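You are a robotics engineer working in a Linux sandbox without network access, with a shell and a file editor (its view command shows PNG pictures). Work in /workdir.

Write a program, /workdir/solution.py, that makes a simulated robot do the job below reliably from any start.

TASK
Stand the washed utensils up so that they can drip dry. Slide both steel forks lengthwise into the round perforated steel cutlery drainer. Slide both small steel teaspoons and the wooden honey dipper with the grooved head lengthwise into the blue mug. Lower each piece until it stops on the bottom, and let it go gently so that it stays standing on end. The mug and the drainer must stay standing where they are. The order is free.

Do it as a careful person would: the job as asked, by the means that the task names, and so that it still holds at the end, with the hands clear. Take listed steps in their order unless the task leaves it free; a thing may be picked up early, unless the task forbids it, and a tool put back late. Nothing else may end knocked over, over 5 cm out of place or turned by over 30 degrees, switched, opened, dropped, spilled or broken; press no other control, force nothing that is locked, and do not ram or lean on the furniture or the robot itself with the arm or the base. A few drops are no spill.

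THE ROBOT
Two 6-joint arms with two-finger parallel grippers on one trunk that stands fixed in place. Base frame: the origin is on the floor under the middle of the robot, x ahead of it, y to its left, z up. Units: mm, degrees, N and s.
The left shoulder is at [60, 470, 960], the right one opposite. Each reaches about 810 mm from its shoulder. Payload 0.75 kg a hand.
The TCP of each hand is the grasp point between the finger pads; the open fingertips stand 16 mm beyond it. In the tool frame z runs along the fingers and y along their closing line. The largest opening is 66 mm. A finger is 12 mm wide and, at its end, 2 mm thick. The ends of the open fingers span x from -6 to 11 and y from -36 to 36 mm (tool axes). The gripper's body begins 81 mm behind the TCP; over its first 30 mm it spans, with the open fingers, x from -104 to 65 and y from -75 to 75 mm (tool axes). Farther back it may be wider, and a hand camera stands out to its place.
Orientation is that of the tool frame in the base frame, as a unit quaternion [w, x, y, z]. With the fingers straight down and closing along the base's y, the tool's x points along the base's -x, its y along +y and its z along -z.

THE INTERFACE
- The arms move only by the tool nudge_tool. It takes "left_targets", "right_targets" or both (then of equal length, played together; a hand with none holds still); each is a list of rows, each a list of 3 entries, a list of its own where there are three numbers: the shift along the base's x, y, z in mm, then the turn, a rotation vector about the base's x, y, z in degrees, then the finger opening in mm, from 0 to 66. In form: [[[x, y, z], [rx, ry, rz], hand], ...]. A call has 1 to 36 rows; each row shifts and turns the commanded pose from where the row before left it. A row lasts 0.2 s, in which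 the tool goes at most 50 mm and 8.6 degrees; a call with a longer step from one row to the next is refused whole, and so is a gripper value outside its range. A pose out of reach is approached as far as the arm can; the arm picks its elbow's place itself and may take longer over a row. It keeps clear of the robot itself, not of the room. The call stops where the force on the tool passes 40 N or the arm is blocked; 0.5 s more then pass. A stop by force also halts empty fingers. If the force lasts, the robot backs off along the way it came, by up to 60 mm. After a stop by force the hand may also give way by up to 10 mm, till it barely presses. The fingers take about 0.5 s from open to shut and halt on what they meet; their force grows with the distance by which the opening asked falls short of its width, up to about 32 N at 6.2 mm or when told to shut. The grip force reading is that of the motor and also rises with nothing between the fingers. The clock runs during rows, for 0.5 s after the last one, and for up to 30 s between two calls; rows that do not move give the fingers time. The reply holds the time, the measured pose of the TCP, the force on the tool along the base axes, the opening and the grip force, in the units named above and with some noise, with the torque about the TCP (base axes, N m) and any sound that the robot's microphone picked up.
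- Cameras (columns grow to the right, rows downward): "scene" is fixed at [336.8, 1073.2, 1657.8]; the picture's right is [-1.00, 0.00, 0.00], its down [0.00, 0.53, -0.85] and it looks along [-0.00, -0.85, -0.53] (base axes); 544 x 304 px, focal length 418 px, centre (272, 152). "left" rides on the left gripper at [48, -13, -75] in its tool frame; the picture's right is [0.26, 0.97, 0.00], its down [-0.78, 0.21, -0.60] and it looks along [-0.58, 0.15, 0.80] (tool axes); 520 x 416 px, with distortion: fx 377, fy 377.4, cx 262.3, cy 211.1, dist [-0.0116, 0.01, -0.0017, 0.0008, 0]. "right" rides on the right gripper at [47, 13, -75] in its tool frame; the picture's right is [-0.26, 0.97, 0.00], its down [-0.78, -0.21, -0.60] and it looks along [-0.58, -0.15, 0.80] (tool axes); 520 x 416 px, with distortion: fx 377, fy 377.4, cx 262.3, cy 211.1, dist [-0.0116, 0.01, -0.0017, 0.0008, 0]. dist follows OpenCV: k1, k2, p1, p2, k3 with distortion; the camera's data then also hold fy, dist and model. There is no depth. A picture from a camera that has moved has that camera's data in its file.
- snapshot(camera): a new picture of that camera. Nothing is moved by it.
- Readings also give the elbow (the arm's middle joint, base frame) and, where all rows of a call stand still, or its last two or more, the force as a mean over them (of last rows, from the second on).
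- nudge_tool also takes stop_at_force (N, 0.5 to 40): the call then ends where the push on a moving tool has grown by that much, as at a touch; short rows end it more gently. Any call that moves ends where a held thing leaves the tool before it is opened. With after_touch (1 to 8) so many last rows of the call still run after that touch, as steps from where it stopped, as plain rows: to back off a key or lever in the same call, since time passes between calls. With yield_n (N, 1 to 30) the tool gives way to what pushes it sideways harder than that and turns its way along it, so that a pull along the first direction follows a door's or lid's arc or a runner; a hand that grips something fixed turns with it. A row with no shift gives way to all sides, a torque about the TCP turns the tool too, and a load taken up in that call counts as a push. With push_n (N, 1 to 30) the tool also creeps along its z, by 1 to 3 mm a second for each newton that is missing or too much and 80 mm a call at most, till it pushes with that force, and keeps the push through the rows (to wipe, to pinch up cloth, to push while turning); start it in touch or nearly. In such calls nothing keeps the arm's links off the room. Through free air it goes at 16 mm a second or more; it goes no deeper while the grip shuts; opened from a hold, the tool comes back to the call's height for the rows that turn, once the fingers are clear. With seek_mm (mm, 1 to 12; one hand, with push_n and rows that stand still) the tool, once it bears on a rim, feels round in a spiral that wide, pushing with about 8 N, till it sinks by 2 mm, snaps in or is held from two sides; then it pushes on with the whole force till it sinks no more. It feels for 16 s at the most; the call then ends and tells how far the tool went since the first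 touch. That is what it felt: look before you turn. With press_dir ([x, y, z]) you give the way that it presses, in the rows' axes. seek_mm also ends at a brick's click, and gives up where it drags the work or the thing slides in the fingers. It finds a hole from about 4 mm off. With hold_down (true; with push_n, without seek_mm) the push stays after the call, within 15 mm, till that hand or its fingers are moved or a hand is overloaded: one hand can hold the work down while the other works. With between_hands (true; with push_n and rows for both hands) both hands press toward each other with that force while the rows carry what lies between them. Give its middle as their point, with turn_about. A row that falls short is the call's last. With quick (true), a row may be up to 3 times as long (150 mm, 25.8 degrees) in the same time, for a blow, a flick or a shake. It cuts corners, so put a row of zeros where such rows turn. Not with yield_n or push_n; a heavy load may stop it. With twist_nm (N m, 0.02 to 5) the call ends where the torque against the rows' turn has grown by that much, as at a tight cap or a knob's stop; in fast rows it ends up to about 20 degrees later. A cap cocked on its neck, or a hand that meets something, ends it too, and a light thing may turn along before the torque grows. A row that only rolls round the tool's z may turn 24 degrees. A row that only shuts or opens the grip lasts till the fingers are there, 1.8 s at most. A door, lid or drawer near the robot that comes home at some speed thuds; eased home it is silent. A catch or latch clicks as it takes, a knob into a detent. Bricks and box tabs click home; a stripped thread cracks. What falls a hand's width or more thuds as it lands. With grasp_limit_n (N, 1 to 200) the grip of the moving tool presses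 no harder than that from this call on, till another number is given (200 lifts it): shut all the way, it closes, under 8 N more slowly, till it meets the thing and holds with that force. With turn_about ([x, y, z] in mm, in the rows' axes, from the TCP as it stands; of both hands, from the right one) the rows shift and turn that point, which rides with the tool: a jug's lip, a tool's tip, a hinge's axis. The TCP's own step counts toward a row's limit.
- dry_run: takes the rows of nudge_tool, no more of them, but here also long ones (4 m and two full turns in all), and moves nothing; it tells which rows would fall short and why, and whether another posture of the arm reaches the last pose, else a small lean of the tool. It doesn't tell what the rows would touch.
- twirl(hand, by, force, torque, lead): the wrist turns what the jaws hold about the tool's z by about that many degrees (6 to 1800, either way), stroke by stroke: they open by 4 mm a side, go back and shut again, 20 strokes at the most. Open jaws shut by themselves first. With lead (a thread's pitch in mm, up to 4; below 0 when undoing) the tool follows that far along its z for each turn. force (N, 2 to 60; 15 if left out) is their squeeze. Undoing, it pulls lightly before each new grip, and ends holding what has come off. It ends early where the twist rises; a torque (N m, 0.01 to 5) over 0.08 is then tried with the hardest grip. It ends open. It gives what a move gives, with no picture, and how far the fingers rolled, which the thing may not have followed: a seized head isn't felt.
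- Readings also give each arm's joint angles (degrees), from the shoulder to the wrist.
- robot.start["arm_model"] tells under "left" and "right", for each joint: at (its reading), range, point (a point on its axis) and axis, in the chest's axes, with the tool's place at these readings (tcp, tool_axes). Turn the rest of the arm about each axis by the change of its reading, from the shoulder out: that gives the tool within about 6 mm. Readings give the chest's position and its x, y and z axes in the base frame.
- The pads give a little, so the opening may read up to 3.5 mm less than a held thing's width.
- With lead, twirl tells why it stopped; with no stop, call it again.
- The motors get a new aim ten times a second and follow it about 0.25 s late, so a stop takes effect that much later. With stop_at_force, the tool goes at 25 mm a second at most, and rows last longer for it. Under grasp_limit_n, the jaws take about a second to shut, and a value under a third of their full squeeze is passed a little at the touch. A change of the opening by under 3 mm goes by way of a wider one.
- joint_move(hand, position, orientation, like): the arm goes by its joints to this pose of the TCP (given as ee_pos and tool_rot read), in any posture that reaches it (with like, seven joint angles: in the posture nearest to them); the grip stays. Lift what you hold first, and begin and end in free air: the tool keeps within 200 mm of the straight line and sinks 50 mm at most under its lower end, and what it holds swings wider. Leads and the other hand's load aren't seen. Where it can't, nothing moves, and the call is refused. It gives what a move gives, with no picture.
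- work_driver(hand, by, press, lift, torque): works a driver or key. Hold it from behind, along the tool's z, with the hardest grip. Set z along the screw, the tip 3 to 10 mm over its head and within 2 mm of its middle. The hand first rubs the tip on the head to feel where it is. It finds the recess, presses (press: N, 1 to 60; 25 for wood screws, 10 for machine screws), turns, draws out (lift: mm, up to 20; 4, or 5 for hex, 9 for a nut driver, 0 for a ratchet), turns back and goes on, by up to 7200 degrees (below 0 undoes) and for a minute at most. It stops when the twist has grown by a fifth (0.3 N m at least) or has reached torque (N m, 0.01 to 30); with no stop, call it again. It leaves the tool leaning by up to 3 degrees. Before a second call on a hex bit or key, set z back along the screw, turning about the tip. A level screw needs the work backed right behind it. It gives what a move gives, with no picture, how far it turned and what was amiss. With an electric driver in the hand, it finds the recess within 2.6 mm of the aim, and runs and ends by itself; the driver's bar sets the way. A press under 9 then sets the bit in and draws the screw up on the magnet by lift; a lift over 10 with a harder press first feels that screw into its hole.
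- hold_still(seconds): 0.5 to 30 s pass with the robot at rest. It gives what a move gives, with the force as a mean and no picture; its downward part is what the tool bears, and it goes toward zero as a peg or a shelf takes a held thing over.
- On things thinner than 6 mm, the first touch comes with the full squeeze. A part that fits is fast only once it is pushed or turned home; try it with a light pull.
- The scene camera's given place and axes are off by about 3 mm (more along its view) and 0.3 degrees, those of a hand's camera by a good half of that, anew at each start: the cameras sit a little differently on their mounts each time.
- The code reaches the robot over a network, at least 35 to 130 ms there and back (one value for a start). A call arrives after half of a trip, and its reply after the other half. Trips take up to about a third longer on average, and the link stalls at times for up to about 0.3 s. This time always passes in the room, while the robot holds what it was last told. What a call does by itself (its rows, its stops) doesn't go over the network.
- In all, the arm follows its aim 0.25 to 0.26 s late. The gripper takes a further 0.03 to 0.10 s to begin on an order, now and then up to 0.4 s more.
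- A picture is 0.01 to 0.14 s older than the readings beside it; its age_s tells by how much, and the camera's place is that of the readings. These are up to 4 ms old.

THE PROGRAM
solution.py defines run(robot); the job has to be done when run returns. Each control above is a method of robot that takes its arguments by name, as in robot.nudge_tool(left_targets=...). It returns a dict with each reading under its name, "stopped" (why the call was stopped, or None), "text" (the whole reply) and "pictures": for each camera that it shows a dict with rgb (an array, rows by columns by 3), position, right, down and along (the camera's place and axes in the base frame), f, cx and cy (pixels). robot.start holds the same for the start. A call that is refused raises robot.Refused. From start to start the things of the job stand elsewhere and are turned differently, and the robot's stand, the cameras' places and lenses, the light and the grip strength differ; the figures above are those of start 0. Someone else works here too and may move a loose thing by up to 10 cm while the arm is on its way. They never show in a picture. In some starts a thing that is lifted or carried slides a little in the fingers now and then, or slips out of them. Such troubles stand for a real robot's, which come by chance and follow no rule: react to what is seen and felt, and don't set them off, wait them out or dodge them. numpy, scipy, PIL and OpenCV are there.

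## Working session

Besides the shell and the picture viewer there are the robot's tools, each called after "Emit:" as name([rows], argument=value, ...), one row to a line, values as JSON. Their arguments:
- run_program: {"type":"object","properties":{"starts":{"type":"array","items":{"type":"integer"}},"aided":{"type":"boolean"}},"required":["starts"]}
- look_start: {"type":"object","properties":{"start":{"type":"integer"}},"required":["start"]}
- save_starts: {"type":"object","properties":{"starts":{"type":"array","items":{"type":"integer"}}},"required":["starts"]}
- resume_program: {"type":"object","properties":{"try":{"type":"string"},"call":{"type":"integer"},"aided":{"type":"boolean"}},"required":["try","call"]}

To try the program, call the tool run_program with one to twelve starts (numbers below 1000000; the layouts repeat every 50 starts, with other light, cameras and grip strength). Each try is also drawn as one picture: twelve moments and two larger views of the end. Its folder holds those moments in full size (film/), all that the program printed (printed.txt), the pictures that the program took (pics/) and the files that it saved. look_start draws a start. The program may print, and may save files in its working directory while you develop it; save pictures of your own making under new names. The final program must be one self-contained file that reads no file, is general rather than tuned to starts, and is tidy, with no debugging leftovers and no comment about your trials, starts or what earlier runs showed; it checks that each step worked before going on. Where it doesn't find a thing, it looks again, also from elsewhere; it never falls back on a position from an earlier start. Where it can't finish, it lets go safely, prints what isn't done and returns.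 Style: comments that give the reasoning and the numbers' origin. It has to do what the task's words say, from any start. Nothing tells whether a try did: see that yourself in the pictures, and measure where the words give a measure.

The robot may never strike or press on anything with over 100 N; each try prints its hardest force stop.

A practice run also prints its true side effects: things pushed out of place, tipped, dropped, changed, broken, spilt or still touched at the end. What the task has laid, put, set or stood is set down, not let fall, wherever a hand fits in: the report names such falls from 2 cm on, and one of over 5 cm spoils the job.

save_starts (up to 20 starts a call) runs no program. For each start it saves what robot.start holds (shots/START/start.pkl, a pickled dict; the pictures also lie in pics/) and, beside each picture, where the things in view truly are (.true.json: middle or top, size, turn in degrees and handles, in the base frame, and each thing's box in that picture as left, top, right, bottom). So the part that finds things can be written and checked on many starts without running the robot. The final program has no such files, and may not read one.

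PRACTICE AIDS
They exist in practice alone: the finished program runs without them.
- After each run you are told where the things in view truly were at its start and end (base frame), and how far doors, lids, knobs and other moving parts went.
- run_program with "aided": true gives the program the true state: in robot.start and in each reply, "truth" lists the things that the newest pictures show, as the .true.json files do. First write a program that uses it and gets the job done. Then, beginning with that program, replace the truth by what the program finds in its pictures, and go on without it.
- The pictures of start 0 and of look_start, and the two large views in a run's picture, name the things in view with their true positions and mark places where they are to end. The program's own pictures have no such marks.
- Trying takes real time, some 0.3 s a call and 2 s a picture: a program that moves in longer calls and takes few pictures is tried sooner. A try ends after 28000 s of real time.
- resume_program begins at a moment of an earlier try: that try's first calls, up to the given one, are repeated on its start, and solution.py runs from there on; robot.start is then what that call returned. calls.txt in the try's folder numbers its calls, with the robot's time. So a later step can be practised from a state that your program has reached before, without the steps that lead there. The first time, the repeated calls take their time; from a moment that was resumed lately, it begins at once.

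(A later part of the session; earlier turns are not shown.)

Emit:
run_program(starts=[143,144,145,146,147,148,149,151,152,153])

```text
start 143: the program ran to its end; ended at 948 s after 519 calls; force stops 0; side effects: none; picture: runs/042_start143/film.png
truly, at the start (base frame, mm): fork middle [345.0, -230.0, 911.0], turned -90.0 degrees; fork middle [398.0, -203.0, 911.0], turned -87.0 degrees; teaspoon middle [329.0, 199.0, 907.0], turned 83.0 degrees; small spoon middle [409.0, 284.0, 902.0], turned 0.0 degrees; honey dipper middle [469.0, -178.0, 909.0], turned 0.0 degrees; mug middle [341.0, -28.0, 947.0], turned -95.0 degrees; black plate middle [519.0, 71.0, 1168.0], turned -80.0 degrees; drinking glass middle [555.0, -3.0, 1034.0], turned -89.0 degrees; cutlery drainer middle [610.0, -129.0, 967.0], turned -72.0 degrees; drinking glass middle [591.0, 163.0, 1034.0], turned -10.0 degrees; drinking glass middle [623.0, 9.0, 1034.0], turned -69.0 degrees; deep bowl middle [620.0, 88.0, 1158.0], turned -77.0 degrees; dish cloth middle [617.0, -264.0, 910.0], its own corners [[516.0, -220.0, 903.0], [524.0, -317.0, 912.0], [714.0, -280.0, 919.0], [712.0, -234.0, 903.0]], 39% lying open; bamboo dish rack middle [651.0, 94.0, 1021.0], turned -80.0 degrees; drinking glass middle [692.0, 22.0, 1034.0], turned -51.0 degrees; utensil pot middle [709.0, -88.0, 963.0], turned -90.0 degrees
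truly, at the end (base frame, mm): fork middle [596.0, -175.0, 1001.0], turned 78.0 degrees; fork middle [575.0, -156.0, 1000.0], turned 47.0 degrees; teaspoon middle [340.0, -37.0, 974.0], turned 83.0 degrees; mug top [343.0, -10.0, 907.0], turned -95.0 degrees; small spoon middle [319.0, -19.0, 975.0], turned -8.0 degrees; honey dipper middle [356.0, 16.0, 985.0], turned 18.0 degrees; black plate middle [519.0, 71.0, 1168.0], turned -80.0 degrees; drinking glass middle [591.0, 163.0, 1034.0], turned -10.0 degrees; deep bowl middle [620.0, 88.0, 1158.0], turned -77.0 degrees; mug middle [341.0, -28.0, 947.0], turned -95.0 degrees; dish cloth middle [617.0, -264.0, 910.0], its own corners [[516.0, -220.0, 903.0], [524.0, -317.0, 912.0], [714.0, -280.0, 919.0], [712.0, -234.0, 903.0]], 39% lying open
truly, parts that move: tap spout turns from -15 (shut) to 50 (open) degrees: 0 at the start, 0 to 0 on the way, 0 at the end; pan cupboard door turns from 0 (shut) to 92 (open) degrees: 0 at the start, 0 to 0 on the way, 0 at the end
Setback: the right arm was stopped: stopped in row 11 (right hand): the held thing left the tool; the commanded pose is now the measured one.
A fork was set down in the drainer, but does not show plainly there.
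All five pieces were stood up.

start 144: the program ran to its end; ended at 851 s after 454 calls; force stops 0; side effects: none; picture: runs/042_start144/film.png
truly, at the start (base frame, mm): fork middle [295.0, -280.0, 911.0], turned -90.0 degrees; fork middle [355.0, -280.0, 911.0], turned -90.0 degrees; teaspoon middle [311.0, 97.0, 907.0], turned 15.0 degrees; small spoon middle [359.0, 234.0, 902.0], turned 0.0 degrees; honey dipper middle [419.0, -228.0, 909.0], turned 0.0 degrees; black plate middle [469.0, 21.0, 1168.0], turned -80.0 degrees; mug middle [289.0, -89.0, 947.0], turned -82.0 degrees; drinking glass middle [505.0, -53.0, 1034.0], turned -89.0 degrees; drinking glass middle [541.0, 113.0, 1034.0], turned -10.0 degrees; deep bowl middle [570.0, 38.0, 1158.0], turned -77.0 degrees; drinking glass middle [573.0, -41.0, 1034.0], turned -69.0 degrees; bamboo dish rack middle [601.0, 44.0, 1021.0], turned -80.0 degrees; cutlery drainer middle [560.0, -179.0, 967.0], turned -72.0 degrees; flowered plate middle [617.0, 47.0, 1183.0], turned -77.0 degrees; grey-rimmed plate middle [645.0, 56.0, 1158.0], turned -78.0 degrees; drinking glass middle [642.0, -28.0, 1034.0], turned -51.0 degrees
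truly, at the end (base frame, mm): fork middle [560.0, -221.0, 998.0], turned 95.0 degrees; cutlery drainer top [560.0, -178.0, 903.0], turned -90.0 degrees; fork middle [519.0, -188.0, 999.0], turned 27.0 degrees; teaspoon middle [306.0, -54.0, 974.0], turned -144.0 degrees; mug top [286.0, -71.0, 907.0], turned -82.0 degrees; small spoon middle [282.0, -98.0, 974.0], turned -16.0 degrees; honey dipper middle [264.0, -52.0, 985.0], turned -78.0 degrees; drinking glass middle [541.0, 113.0, 1034.0], turned -10.0 degrees; black plate middle [469.0, 21.0, 1168.0], turned -80.0 degrees; dish cloth middle [567.0, -314.0, 910.0], its own corners [[466.0, -270.0, 903.0], [474.0, -367.0, 912.0], [664.0, -330.0, 919.0], [662.0, -284.0, 903.0]], 39% lying open; mug middle [289.0, -89.0, 947.0], turned -82.0 degrees; cutlery drainer middle [560.0, -179.0, 967.0], turned -72.0 degrees; deep bowl middle [570.0, 38.0, 1158.0], turned -77.0 degrees; drinking glass middle [505.0, -53.0, 1034.0], turned -89.0 degrees; tap spout middle [649.0, -656.0, 1189.0], turned to 0.0 degrees (shut -15.0, open 50.0); flowered plate middle [617.0, 47.0, 1183.0], turned -77.0 degrees
truly, parts that move: tap spout turns from -15 (shut) to 50 (open) degrees: 0 at the start, 0 to 0 on the way, 0 at the end; pan cupboard door turns from 0 (shut) to 92 (open) degrees: 0 at the start, 0 to 0 on the way, 0 at the end
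A fork was set down in the drainer, but does not show plainly there.
All five pieces were stood up.

start 145: the program ran to its end; ended at 845 s after 454 calls; force stops 0; side effects: none; picture: runs/042_start145/film.png
truly, at the start (base frame, mm): fork middle [330.0, -293.0, 911.0], turned -88.0 degrees; fork middle [382.0, -321.0, 911.0], turned 90.0 degrees; teaspoon middle [368.0, 5.0, 907.0], turned 162.0 degrees; small spoon middle [409.0, 184.0, 902.0], turned 0.0 degrees; honey dipper middle [469.0, -278.0, 909.0], turned 0.0 degrees; mug middle [375.0, -122.0, 947.0], turned 178.0 degrees; drinking glass middle [555.0, -103.0, 1034.0], turned -89.0 degrees; cutlery drainer middle [585.0, -236.0, 967.0], turned 6.0 degrees; black plate middle [519.0, -29.0, 1168.0], turned -80.0 degrees; drinking glass middle [623.0, -91.0, 1034.0], turned -69.0 degrees; dish cloth middle [617.0, -364.0, 910.0], its own corners [[516.0, -320.0, 903.0], [524.0, -417.0, 912.0], [714.0, -380.0, 919.0], [712.0, -334.0, 903.0]], 39% lying open; nylon fork middle [700.0, -214.0, 998.0], turned -21.0 degrees; deep bowl middle [620.0, -12.0, 1158.0], turned -77.0 degrees; drinking glass middle [692.0, -78.0, 1034.0], turned -51.0 degrees; utensil pot middle [709.0, -188.0, 963.0], turned -90.0 degrees; bamboo dish rack middle [651.0, -6.0, 1021.0], turned -80.0 degrees
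truly, at the end (base frame, mm): fork middle [580.0, -280.0, 1000.0], turned 83.0 degrees; fork middle [540.0, -226.0, 1000.0], turned -2.0 degrees; teaspoon middle [419.0, -123.0, 973.0], turned 154.0 degrees; small spoon middle [394.0, -150.0, 973.0], turned 2.0 degrees; honey dipper middle [379.0, -97.0, 985.0], turned -39.0 degrees; mug middle [375.0, -122.0, 947.0], turned 178.0 degrees; cutlery drainer middle [585.0, -236.0, 967.0], turned 6.0 degrees; drinking glass middle [555.0, -103.0, 1034.0], turned -89.0 degrees; dish cloth middle [617.0, -364.0, 910.0], its own corners [[516.0, -320.0, 903.0], [524.0, -417.0, 912.0], [714.0, -380.0, 919.0], [712.0, -334.0, 903.0]], 39% lying open; black plate middle [519.0, -29.0, 1168.0], turned -80.0 degrees; drinking glass middle [591.0, 63.0, 1034.0], turned -10.0 degrees
truly, parts that move: pan cupboard door turns from 0 (shut) to 92 (open) degrees: 0 at the start, 0 to 0 on the way, 0 at the end
All five pieces were stood up.

start 146: the program ran to its end; ended at 844 s after 424 calls; force stops 0; side effects: none; picture: runs/042_start146/film.png
truly, at the start (base frame, mm): fork middle [337.0, -286.0, 911.0], turned -74.0 degrees; cutlery drainer top [610.0, -228.0, 903.0], turned -90.0 degrees; fork middle [427.0, -346.0, 911.0], turned -89.0 degrees; teaspoon middle [323.0, 201.0, 907.0], turned 89.0 degrees; small spoon middle [409.0, 184.0, 902.0], turned 0.0 degrees; honey dipper middle [469.0, -278.0, 909.0], turned 0.0 degrees; mug middle [392.0, -96.0, 947.0], turned 88.0 degrees; black plate middle [519.0, -29.0, 1168.0], turned -80.0 degrees; drinking glass middle [555.0, -103.0, 1034.0], turned -89.0 degrees; drinking glass middle [591.0, 63.0, 1034.0], turned -10.0 degrees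; deep bowl middle [620.0, -12.0, 1158.0], turned -77.0 degrees; drinking glass middle [623.0, -91.0, 1034.0], turned -69.0 degrees; cutlery drainer middle [610.0, -229.0, 967.0], turned -72.0 degrees; bamboo dish rack middle [651.0, -6.0, 1021.0], turned -80.0 degrees; flowered plate middle [667.0, -3.0, 1183.0], turned -77.0 degrees; dish cloth middle [617.0, -364.0, 910.0], its own corners [[516.0, -320.0, 903.0], [524.0, -418.0, 912.0], [714.0, -380.0, 919.0], [712.0, -334.0, 903.0]], 39% lying open
truly, at the end (base frame, mm): fork middle [602.0, -272.0, 1000.0], turned 86.0 degrees; fork middle [582.0, -258.0, 998.0], turned 50.0 degrees; teaspoon middle [367.0, -129.0, 975.0], turned 32.0 degrees; small spoon middle [378.0, -109.0, 963.0], turned -87.0 degrees; honey dipper middle [400.0, -142.0, 985.0], turned -39.0 degrees; mug middle [392.0, -96.0, 947.0], turned 88.0 degrees; dish cloth middle [617.0, -364.0, 910.0], its own corners [[516.0, -320.0, 903.0], [524.0, -418.0, 912.0], [714.0, -380.0, 919.0], [712.0, -334.0, 903.0]], 39% lying open; drinking glass middle [555.0, -103.0, 1034.0], turned -89.0 degrees; cutlery drainer middle [610.0, -229.0, 967.0], turned -72.0 degrees; black plate middle [519.0, -29.0, 1168.0], turned -80.0 degrees
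truly, parts that move: pan cupboard door turns from 0 (shut) to 92 (open) degrees: 0 at the start, 0 to 0 on the way, 0 at the end
A fork was set down in the drainer, but does not show plainly there.
A teaspoon was set down in the mug, but does not show plainly there.
All five pieces were stood up.

start 147: the program ran to its end; ended at 858 s after 458 calls; force stops 0; side effects: none; picture: runs/042_start147/film.png
truly, at the start (base frame, mm): fork middle [331.0, -288.0, 912.0], turned -83.0 degrees; fork middle [405.0, -230.0, 911.0], turned -90.0 degrees; teaspoon middle [340.0, 246.0, 907.0], turned 107.0 degrees; mug top [391.0, -49.0, 907.0], turned 124.0 degrees; small spoon middle [409.0, 284.0, 902.0], turned 0.0 degrees; honey dipper middle [469.0, -178.0, 909.0], turned 0.0 degrees; mug middle [381.0, -34.0, 947.0], turned 124.0 degrees; black plate middle [519.0, 71.0, 1168.0], turned -80.0 degrees; drinking glass middle [555.0, -3.0, 1034.0], turned -89.0 degrees; cutlery drainer middle [572.0, -140.0, 967.0], turned 89.0 degrees; drinking glass middle [591.0, 163.0, 1034.0], turned -10.0 degrees; drinking glass middle [623.0, 9.0, 1034.0], turned -69.0 degrees; deep bowl middle [620.0, 88.0, 1158.0], turned -77.0 degrees; bamboo dish rack middle [651.0, 94.0, 1021.0], turned -80.0 degrees; dish cloth middle [617.0, -264.0, 910.0], its own corners [[516.0, -220.0, 903.0], [524.0, -317.0, 912.0], [714.0, -280.0, 919.0], [712.0, -234.0, 903.0]], 39% lying open; drinking glass middle [692.0, 22.0, 1034.0], turned -51.0 degrees
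truly, at the end (base frame, mm): fork middle [562.0, -182.0, 999.0], turned 81.0 degrees; fork middle [532.0, -162.0, 1001.0], turned 55.0 degrees; teaspoon middle [383.0, -72.0, 972.0], turned 87.0 degrees; mug top [391.0, -49.0, 907.0], turned 124.0 degrees; small spoon middle [419.0, -58.0, 974.0], turned 67.0 degrees; honey dipper middle [399.0, -20.0, 985.0], turned -63.0 degrees; black plate middle [519.0, 71.0, 1168.0], turned -80.0 degrees; drinking glass middle [591.0, 163.0, 1034.0], turned -10.0 degrees; deep bowl middle [620.0, 88.0, 1158.0], turned -77.0 degrees; dish cloth middle [617.0, -264.0, 910.0], its own corners [[516.0, -220.0, 903.0], [524.0, -318.0, 912.0], [714.0, -280.0, 919.0], [712.0, -234.0, 903.0]], 39% lying open; cutlery drainer middle [572.0, -140.0, 967.0], turned 89.0 degrees; mug middle [381.0, -34.0, 947.0], turned 124.0 degrees; tap spout middle [699.0, -606.0, 1189.0], turned to 0.0 degrees (shut -15.0, open 50.0)
truly, parts that move: tap spout turns from -15 (shut) to 50 (open) degrees: 0 at the start, 0 to 0 on the way, 0 at the end
A fork was set down in the drainer, but does not show plainly there.
All five pieces were stood up.

start 148: the program ran to its end; ended at 884 s after 467 calls; force stops 0; side effects: none; picture: runs/042_start148/film.png
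truly, at the start (base frame, mm): fork middle [345.0, -330.0, 911.0], turned -90.0 degrees; fork middle [414.0, -304.0, 911.0], turned -88.0 degrees; teaspoon middle [312.0, 114.0, 907.0], turned 91.0 degrees; small spoon middle [409.0, 184.0, 902.0], turned 0.0 degrees; honey dipper middle [469.0, -278.0, 909.0], turned 0.0 degrees; mug middle [390.0, -128.0, 947.0], turned -88.0 degrees; drinking glass middle [555.0, -103.0, 1034.0], turned -89.0 degrees; black plate middle [519.0, -29.0, 1168.0], turned -80.0 degrees; cutlery drainer middle [610.0, -229.0, 967.0], turned -72.0 degrees; drinking glass middle [623.0, -91.0, 1034.0], turned -69.0 degrees; dish cloth middle [617.0, -364.0, 910.0], its own corners [[516.0, -320.0, 903.0], [524.0, -417.0, 912.0], [714.0, -380.0, 919.0], [712.0, -334.0, 903.0]], 39% lying open; nylon fork middle [700.0, -214.0, 998.0], turned -21.0 degrees; deep bowl middle [620.0, -12.0, 1158.0], turned -77.0 degrees; drinking glass middle [692.0, -78.0, 1034.0], turned -51.0 degrees; utensil pot middle [709.0, -188.0, 963.0], turned -90.0 degrees; bamboo dish rack middle [651.0, -6.0, 1021.0], turned -80.0 degrees
truly, at the end (base frame, mm): fork middle [610.0, -273.0, 1000.0], turned 83.0 degrees; fork middle [586.0, -262.0, 998.0], turned 58.0 degrees; teaspoon middle [363.0, -114.0, 975.0], turned 1.0 degrees; small spoon middle [386.0, -137.0, 973.0], turned 5.0 degrees; honey dipper middle [394.0, -81.0, 985.0], turned -112.0 degrees; mug middle [390.0, -128.0, 947.0], turned -88.0 degrees; dish cloth middle [617.0, -364.0, 910.0], its own corners [[516.0, -320.0, 903.0], [524.0, -418.0, 913.0], [714.0, -380.0, 919.0], [712.0, -334.0, 903.0]], 39% lying open; drinking glass middle [555.0, -103.0, 1034.0], turned -89.0 degrees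; cutlery drainer middle [610.0, -229.0, 967.0], turned -72.0 degrees; black plate middle [519.0, -29.0, 1168.0], turned -80.0 degrees
truly, parts that move: pan cupboard door turns from 0 (shut) to 92 (open) degrees: 0 at the start, 0 to 0 on the way, 0 at the end
A fork was set down in the drainer, but does not show plainly there.
A teaspoon was set down in the mug, but does not show plainly there.
All five pieces were stood up.

start 149: the program ran to its end; ended at 946 s after 503 calls; force stops 0; side effects: none; picture: runs/042_start149/film.png
truly, at the start (base frame, mm): fork middle [288.0, -305.0, 911.0], turned 91.0 degrees; fork middle [351.0, -236.0, 911.0], turned -82.0 degrees; teaspoon middle [305.0, 97.0, 907.0], turned 150.0 degrees; small spoon middle [359.0, 234.0, 902.0], turned 0.0 degrees; honey dipper middle [419.0, -228.0, 909.0], turned 0.0 degrees; mug middle [311.0, -59.0, 947.0], turned 96.0 degrees; black plate middle [469.0, 21.0, 1168.0], turned -80.0 degrees; drinking glass middle [505.0, -53.0, 1034.0], turned -89.0 degrees; drinking glass middle [541.0, 113.0, 1034.0], turned -10.0 degrees; deep bowl middle [570.0, 38.0, 1158.0], turned -77.0 degrees; drinking glass middle [573.0, -41.0, 1034.0], turned -69.0 degrees; bamboo dish rack middle [601.0, 44.0, 1021.0], turned -80.0 degrees; cutlery drainer middle [560.0, -179.0, 967.0], turned -72.0 degrees; flowered plate middle [617.0, 47.0, 1183.0], turned -77.0 degrees; dish cloth middle [567.0, -314.0, 910.0], its own corners [[466.0, -270.0, 903.0], [474.0, -368.0, 912.0], [664.0, -330.0, 919.0], [662.0, -284.0, 903.0]], 39% lying open; grey-rimmed plate middle [645.0, 56.0, 1158.0], turned -78.0 degrees
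truly, at the end (base frame, mm): fork middle [518.0, -180.0, 999.0], turned -1.0 degrees; cutlery drainer top [560.0, -178.0, 903.0], turned -90.0 degrees; fork middle [567.0, -224.0, 1000.0], turned 95.0 degrees; teaspoon middle [336.0, -94.0, 975.0], turned 130.0 degrees; small spoon middle [290.0, -88.0, 975.0], turned 8.0 degrees; honey dipper middle [303.0, -50.0, 985.0], turned 30.0 degrees; drinking glass middle [541.0, 113.0, 1034.0], turned -10.0 degrees; black plate middle [469.0, 21.0, 1168.0], turned -80.0 degrees; dish cloth middle [567.0, -314.0, 910.0], its own corners [[466.0, -270.0, 903.0], [474.0, -368.0, 912.0], [664.0, -330.0, 919.0], [662.0, -284.0, 903.0]], 39% lying open; mug middle [311.0, -59.0, 947.0], turned 96.0 degrees; cutlery drainer middle [560.0, -179.0, 967.0], turned -72.0 degrees; deep bowl middle [570.0, 38.0, 1158.0], turned -77.0 degrees; drinking glass middle [505.0, -53.0, 1034.0], turned -89.0 degrees; tap spout middle [649.0, -656.0, 1189.0], turned to 0.0 degrees (shut -15.0, open 50.0); flowered plate middle [617.0, 47.0, 1183.0], turned -77.0 degrees; nylon fork middle [649.0, -164.0, 998.0], turned -21.0 degrees
truly, parts that move: tap spout turns from -15 (shut) to 50 (open) degrees: 0 at the start, 0 to 0 on the way, 0 at the end
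A fork was set down in the drainer, but does not show plainly there.
All five pieces were stood up.

start 151: the program ran to its end; ended at 919 s after 476 calls; force stops 0; side effects: none; picture: runs/042_start151/film.png
truly, at the start (base frame, mm): fork middle [345.0, -280.0, 911.0], turned -90.0 degrees; fork middle [405.0, -280.0, 911.0], turned -90.0 degrees; teaspoon middle [328.0, 158.0, 907.0], turned -74.0 degrees; small spoon middle [409.0, 234.0, 902.0], turned 0.0 degrees; honey dipper middle [469.0, -228.0, 909.0], turned 0.0 degrees; mug middle [350.0, -25.0, 947.0], turned 90.0 degrees; black plate middle [519.0, 21.0, 1168.0], turned -80.0 degrees; cutlery drainer middle [610.0, -179.0, 967.0], turned -72.0 degrees; drinking glass middle [555.0, -53.0, 1034.0], turned -89.0 degrees; dish cloth middle [617.0, -314.0, 910.0], its own corners [[516.0, -270.0, 903.0], [524.0, -367.0, 912.0], [714.0, -330.0, 919.0], [712.0, -284.0, 903.0]], 39% lying open; drinking glass middle [591.0, 113.0, 1034.0], turned -10.0 degrees; drinking glass middle [623.0, -41.0, 1034.0], turned -69.0 degrees; deep bowl middle [620.0, 38.0, 1158.0], turned -77.0 degrees; nylon fork middle [700.0, -164.0, 998.0], turned -21.0 degrees; bamboo dish rack middle [651.0, 44.0, 1021.0], turned -80.0 degrees; utensil pot middle [709.0, -138.0, 963.0], turned -90.0 degrees
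truly, at the end (base frame, mm): fork middle [628.0, -222.0, 1001.0], turned 108.0 degrees; fork middle [577.0, -207.0, 999.0], turned 47.0 degrees; teaspoon middle [377.0, -55.0, 975.0], turned 167.0 degrees; mug top [350.0, -43.0, 907.0], turned 89.0 degrees; small spoon middle [348.0, -69.0, 972.0], turned 2.0 degrees; honey dipper middle [349.0, -15.0, 984.0], turned -55.0 degrees; black plate middle [519.0, 21.0, 1168.0], turned -80.0 degrees; dish cloth middle [617.0, -314.0, 910.0], its own corners [[516.0, -270.0, 903.0], [524.0, -367.0, 912.0], [714.0, -330.0, 919.0], [712.0, -284.0, 903.0]], 39% lying open; mug middle [350.0, -25.0, 947.0], turned 89.0 degrees; cutlery drainer middle [610.0, -179.0, 967.0], turned -72.0 degrees
Setback: the teaspoon is no longer where it was seen.
A fork was set down in the drainer, but does not show plainly there.
All five pieces were stood up.

start 152: the program ran to its end; ended at 829 s after 446 calls; force stops 0; side effects: none; picture: runs/042_start152/film.png
truly, at the start (base frame, mm): fork middle [395.0, -230.0, 911.0], turned -90.0 degrees; fork middle [449.0, -172.0, 911.0], turned -81.0 degrees; teaspoon middle [389.0, 245.0, 907.0], turned -101.0 degrees; small spoon middle [459.0, 284.0, 902.0], turned 0.0 degrees; honey dipper middle [519.0, -178.0, 909.0], turned 0.0 degrees; mug middle [425.0, -5.0, 947.0], turned 168.0 degrees; black plate middle [569.0, 71.0, 1168.0], turned -80.0 degrees; drinking glass middle [605.0, -3.0, 1034.0], turned -89.0 degrees; drinking glass middle [641.0, 163.0, 1034.0], turned -10.0 degrees; cutlery drainer middle [660.0, -129.0, 967.0], turned -72.0 degrees; deep bowl middle [670.0, 88.0, 1158.0], turned -77.0 degrees; drinking glass middle [673.0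, 9.0, 1034.0], turned -69.0 degrees; dish cloth middle [667.0, -264.0, 910.0], its own corners [[566.0, -220.0, 903.0], [574.0, -317.0, 912.0], [764.0, -280.0, 919.0], [762.0, -234.0, 903.0]], 39% lying open; bamboo dish rack middle [701.0, 94.0, 1021.0], turned -80.0 degrees; flowered plate middle [717.0, 97.0, 1183.0], turned -77.0 degrees
truly, at the end (base frame, mm): fork middle [650.0, -173.0, 1000.0], turned 71.0 degrees; fork middle [619.0, -139.0, 999.0], turned 23.0 degrees; teaspoon middle [471.0, -18.0, 975.0], turned 130.0 degrees; small spoon middle [425.0, -16.0, 970.0], turned -20.0 degrees; honey dipper middle [443.0, 20.0, 985.0], turned -2.0 degrees; black plate middle [569.0, 71.0, 1168.0], turned -80.0 degrees; mug middle [425.0, -5.0, 947.0], turned 168.0 degrees; deep bowl middle [670.0, 88.0, 1158.0], turned -77.0 degrees
truly, parts that move: tap spout turns from -15 (shut) to 50 (open) degrees: 0 at the start, 0 to 0 on the way, 0 at the end
A fork was set down in the drainer, but does not show plainly there.
All five pieces were stood up.

start 153: the program ran to its end; ended at 822 s after 422 calls; force stops 0; side effects: none; picture: runs/042_start153/film.png
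truly, at the start (base frame, mm): fork middle [289.0, -219.0, 911.0], turned -104.0 degrees; cutlery drainer top [560.0, -128.0, 903.0], turned -90.0 degrees; fork middle [360.0, -253.0, 912.0], turned 96.0 degrees; teaspoon middle [283.0, 245.0, 907.0], turned 75.0 degrees; mug top [285.0, 87.0, 907.0], turned 7.0 degrees; small spoon middle [359.0, 284.0, 902.0], turned 0.0 degrees; honey dipper middle [419.0, -178.0, 909.0], turned 0.0 degrees; mug middle [303.0, 89.0, 947.0], turned 7.0 degrees; black plate middle [469.0, 71.0, 1168.0], turned -80.0 degrees; drinking glass middle [505.0, -3.0, 1034.0], turned -89.0 degrees; drinking glass middle [541.0, 163.0, 1034.0], turned -10.0 degrees; deep bowl middle [570.0, 88.0, 1158.0], turned -77.0 degrees; cutlery drainer middle [560.0, -129.0, 967.0], turned -72.0 degrees; drinking glass middle [573.0, 9.0, 1034.0], turned -69.0 degrees; bamboo dish rack middle [601.0, 94.0, 1021.0], turned -80.0 degrees; flowered plate middle [617.0, 97.0, 1183.0], turned -77.0 degrees
truly, at the end (base frame, mm): fork middle [567.0, -175.0, 1001.0], turned 95.0 degrees; cutlery drainer top [560.0, -128.0, 903.0], turned -90.0 degrees; fork middle [515.0, -123.0, 1001.0], turned -1.0 degrees; teaspoon middle [292.0, 57.0, 976.0], turned 117.0 degrees; small spoon middle [272.0, 62.0, 975.0], turned 7.0 degrees; honey dipper middle [289.0, 115.0, 984.0], turned -77.0 degrees; black plate middle [469.0, 71.0, 1168.0], turned -80.0 degrees; mug middle [303.0, 89.0, 947.0], turned 7.0 degrees; deep bowl middle [570.0, 88.0, 1158.0], turned -77.0 degrees; dish cloth middle [567.0, -264.0, 910.0], its own corners [[466.0, -220.0, 903.0], [474.0, -317.0, 912.0], [664.0, -280.0, 919.0], [662.0, -234.0, 903.0]], 39% lying open; flowered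 plate middle [617.0, 97.0, 1183.0], turned -77.0 degrees; grey-rimmed plate middle [645.0, 106.0, 1158.0], turned -78.0 degrees; bamboo dish rack middle [601.0, 94.0, 1021.0], turned -80.0 degrees; drinking glass middle [505.0, -3.0, 1034.0], turned -89.0 degrees; white soup plate middle [516.0, -595.0, 845.0], turned -90.0 degrees; cutlery drainer middle [560.0, -129.0, 967.0], turned -72.0 degrees
truly, parts that move: tap spout turns from -15 (shut) to 50 (open) degrees: 0 at the start, 0 to 0 on the way, 0 at the end
A fork was set down in the drainer, but does not show plainly there.
A teaspoon was set down in the mug, but does not show plainly there.
All five pieces were stood up.
```

View /workdir/runs/042_start146/film.png

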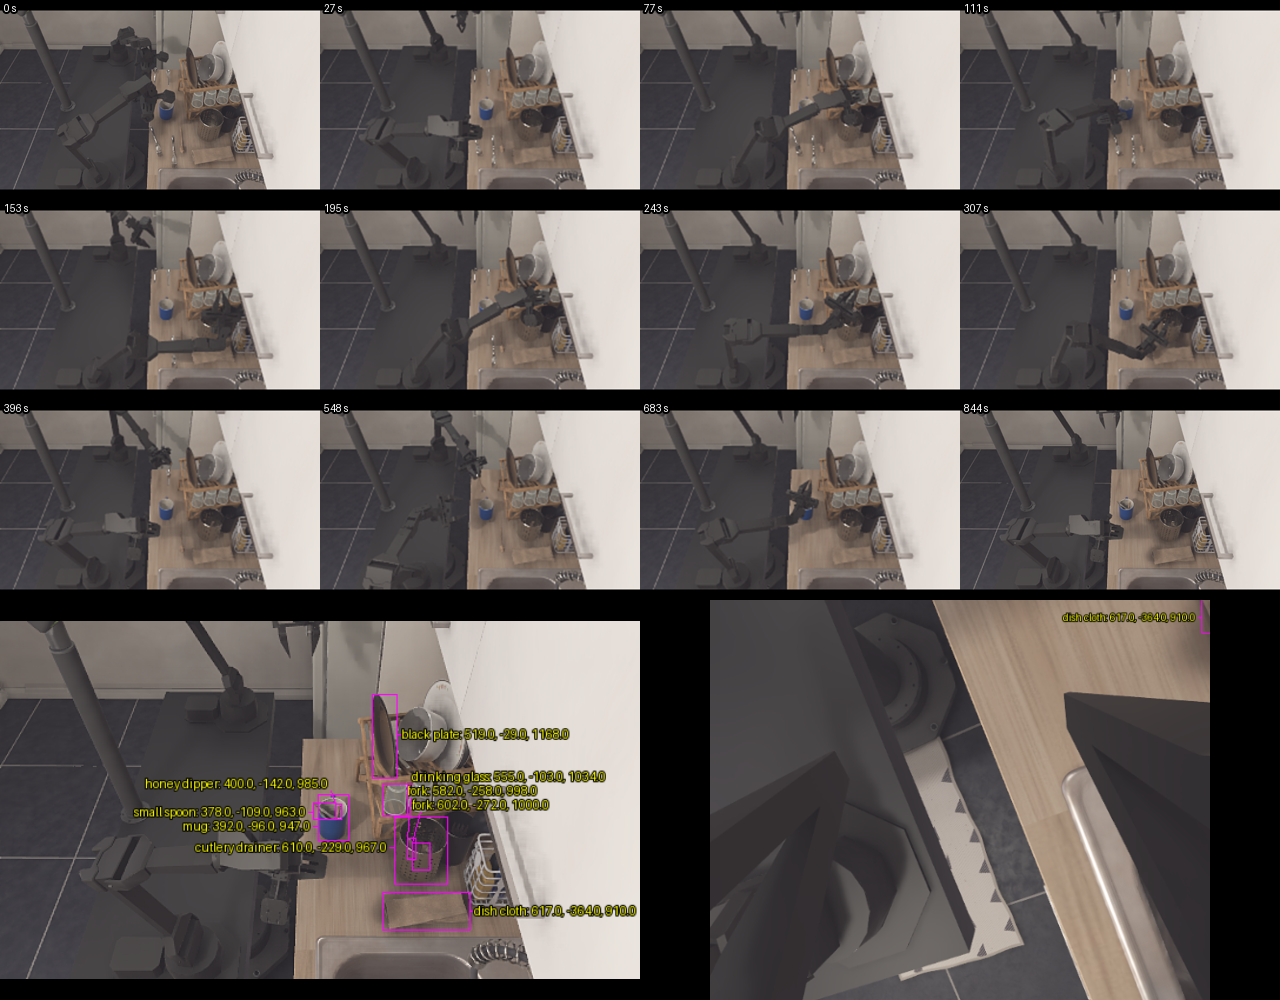

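```bash
cd /workdir; cat dev/lp.py; ls runs/042_start146 runs/042_start146/film; ls runs/042_start146/pics | tail -30; cat runs/042_start146/printed.txt
```

```text
"last n pictures of runs: lp.py n scale RUN.."
import sys,glob,cv2,numpy as np
n=int(sys.argv[1]);rows=[]
for r in sys.argv[3:]:
    F=sorted(glob.glob('/workdir/runs/'+r.replace(':','_start')+'/pics/*.png'))[-n:]
    I=[cv2.resize(cv2.imread(f),None,fx=float(sys.argv[2]),fy=float(sys.argv[2]),interpolation=cv2.INTER_AREA) for f in F]
    for i,f in zip(I,F): cv2.putText(i,r+' '+f.split('/')[-1],(4,14),0,.45,(0,255,255))
    rows.append(np.hstack(I))
cv2.imwrite('/workdir/v/a.png',np.vstack(rows))
runs/042_start146:
calls.txt
film
film.png
pics
printed.txt
solution.py

runs/042_start146/film:
00_0s.png
01_27s.png
02_77s.png
03_111s.png
04_153s.png
05_195s.png
06_243s.png
07_307s.png
08_396s.png
09_548s.png
10_683s.png
11_844s.png
440_right.json
440_right.png
442_right.json
442_right.png
444_right.json
444_right.png
446_right.json
446_right.png
448_right.json
448_right.png
450_right.json
450_right.png
453_left.json
453_left.png
455_left.json
455_left.png
457_left.json
457_left.png
459_left.json
459_left.png
462_left.json
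462_left.png
464_left.json
464_left.png
466_left.json
466_left.png
468_left.json
468_left.png
470_left.json
470_left.png
A fork was set down in the drainer, but does not show plainly there.
A teaspoon was set down in the mug, but does not show plainly there.
All five pieces were stood up.
```

```bash
cd /workdir; python3 - <<'E'
import glob,cv2,numpy as np
F=sorted(glob.glob('runs/042_start146/pics/*.png'))[-9:]
I=[cv2.imread(f) for f in F]
for i,f in zip(I,F): cv2.putText(i,f.split('/')[-1],(4,14),0,.45,(0,255,255))
cv2.imwrite('v/a.png',np.vstack([np.hstack(I[k:k+3]) for k in (0,3,6)]))
E
```

```text
(no output)
```

View /workdir/v/a.png

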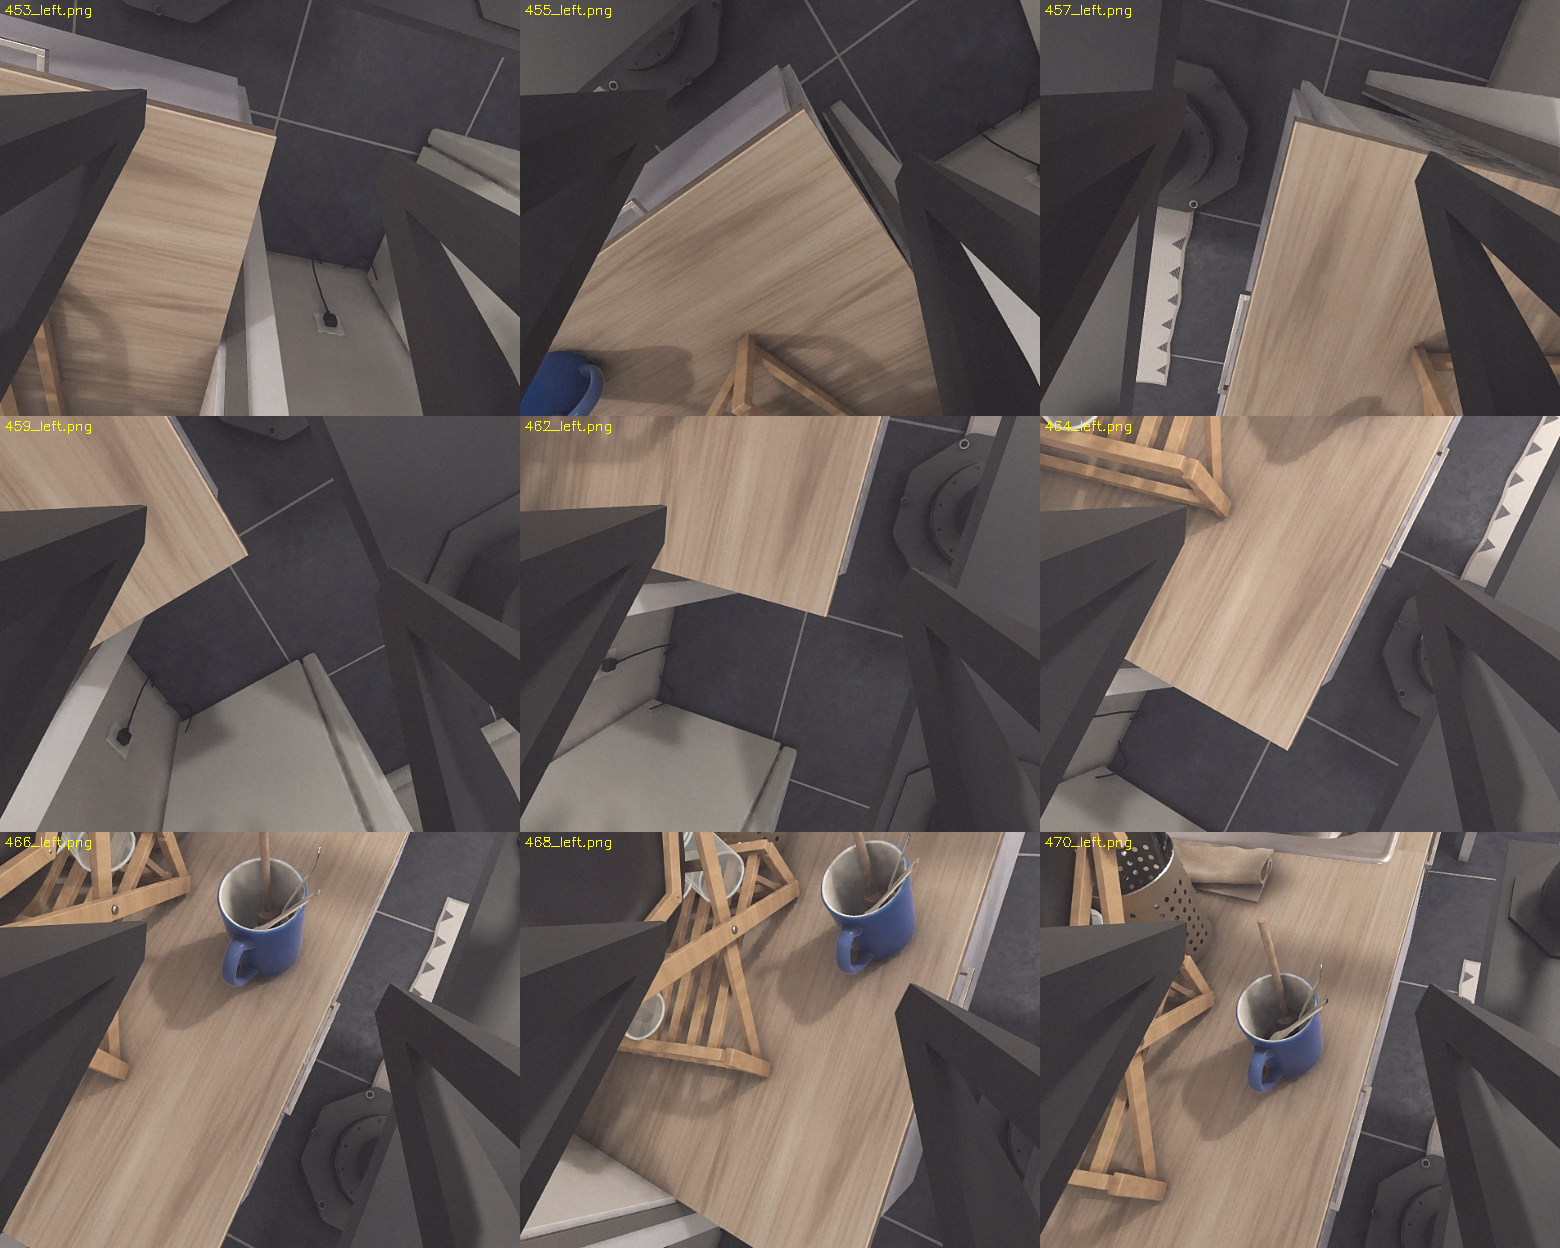

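```bash
cd /workdir; grep -n -i "left the tool\|thud\|stopped" runs/042_start143/calls.txt | head; head -5 runs/042_start143/calls.txt | cut -c1-250; md5sum solution.py
```

```text
1 2.8 s nudge_tool
2 4.4 s nudge_tool
3 4.5 s snapshot
4 7.1 s nudge_tool
5 7.2 s snapshot
44cbd38297dc2152085adc6587ba5350  solution.py
```

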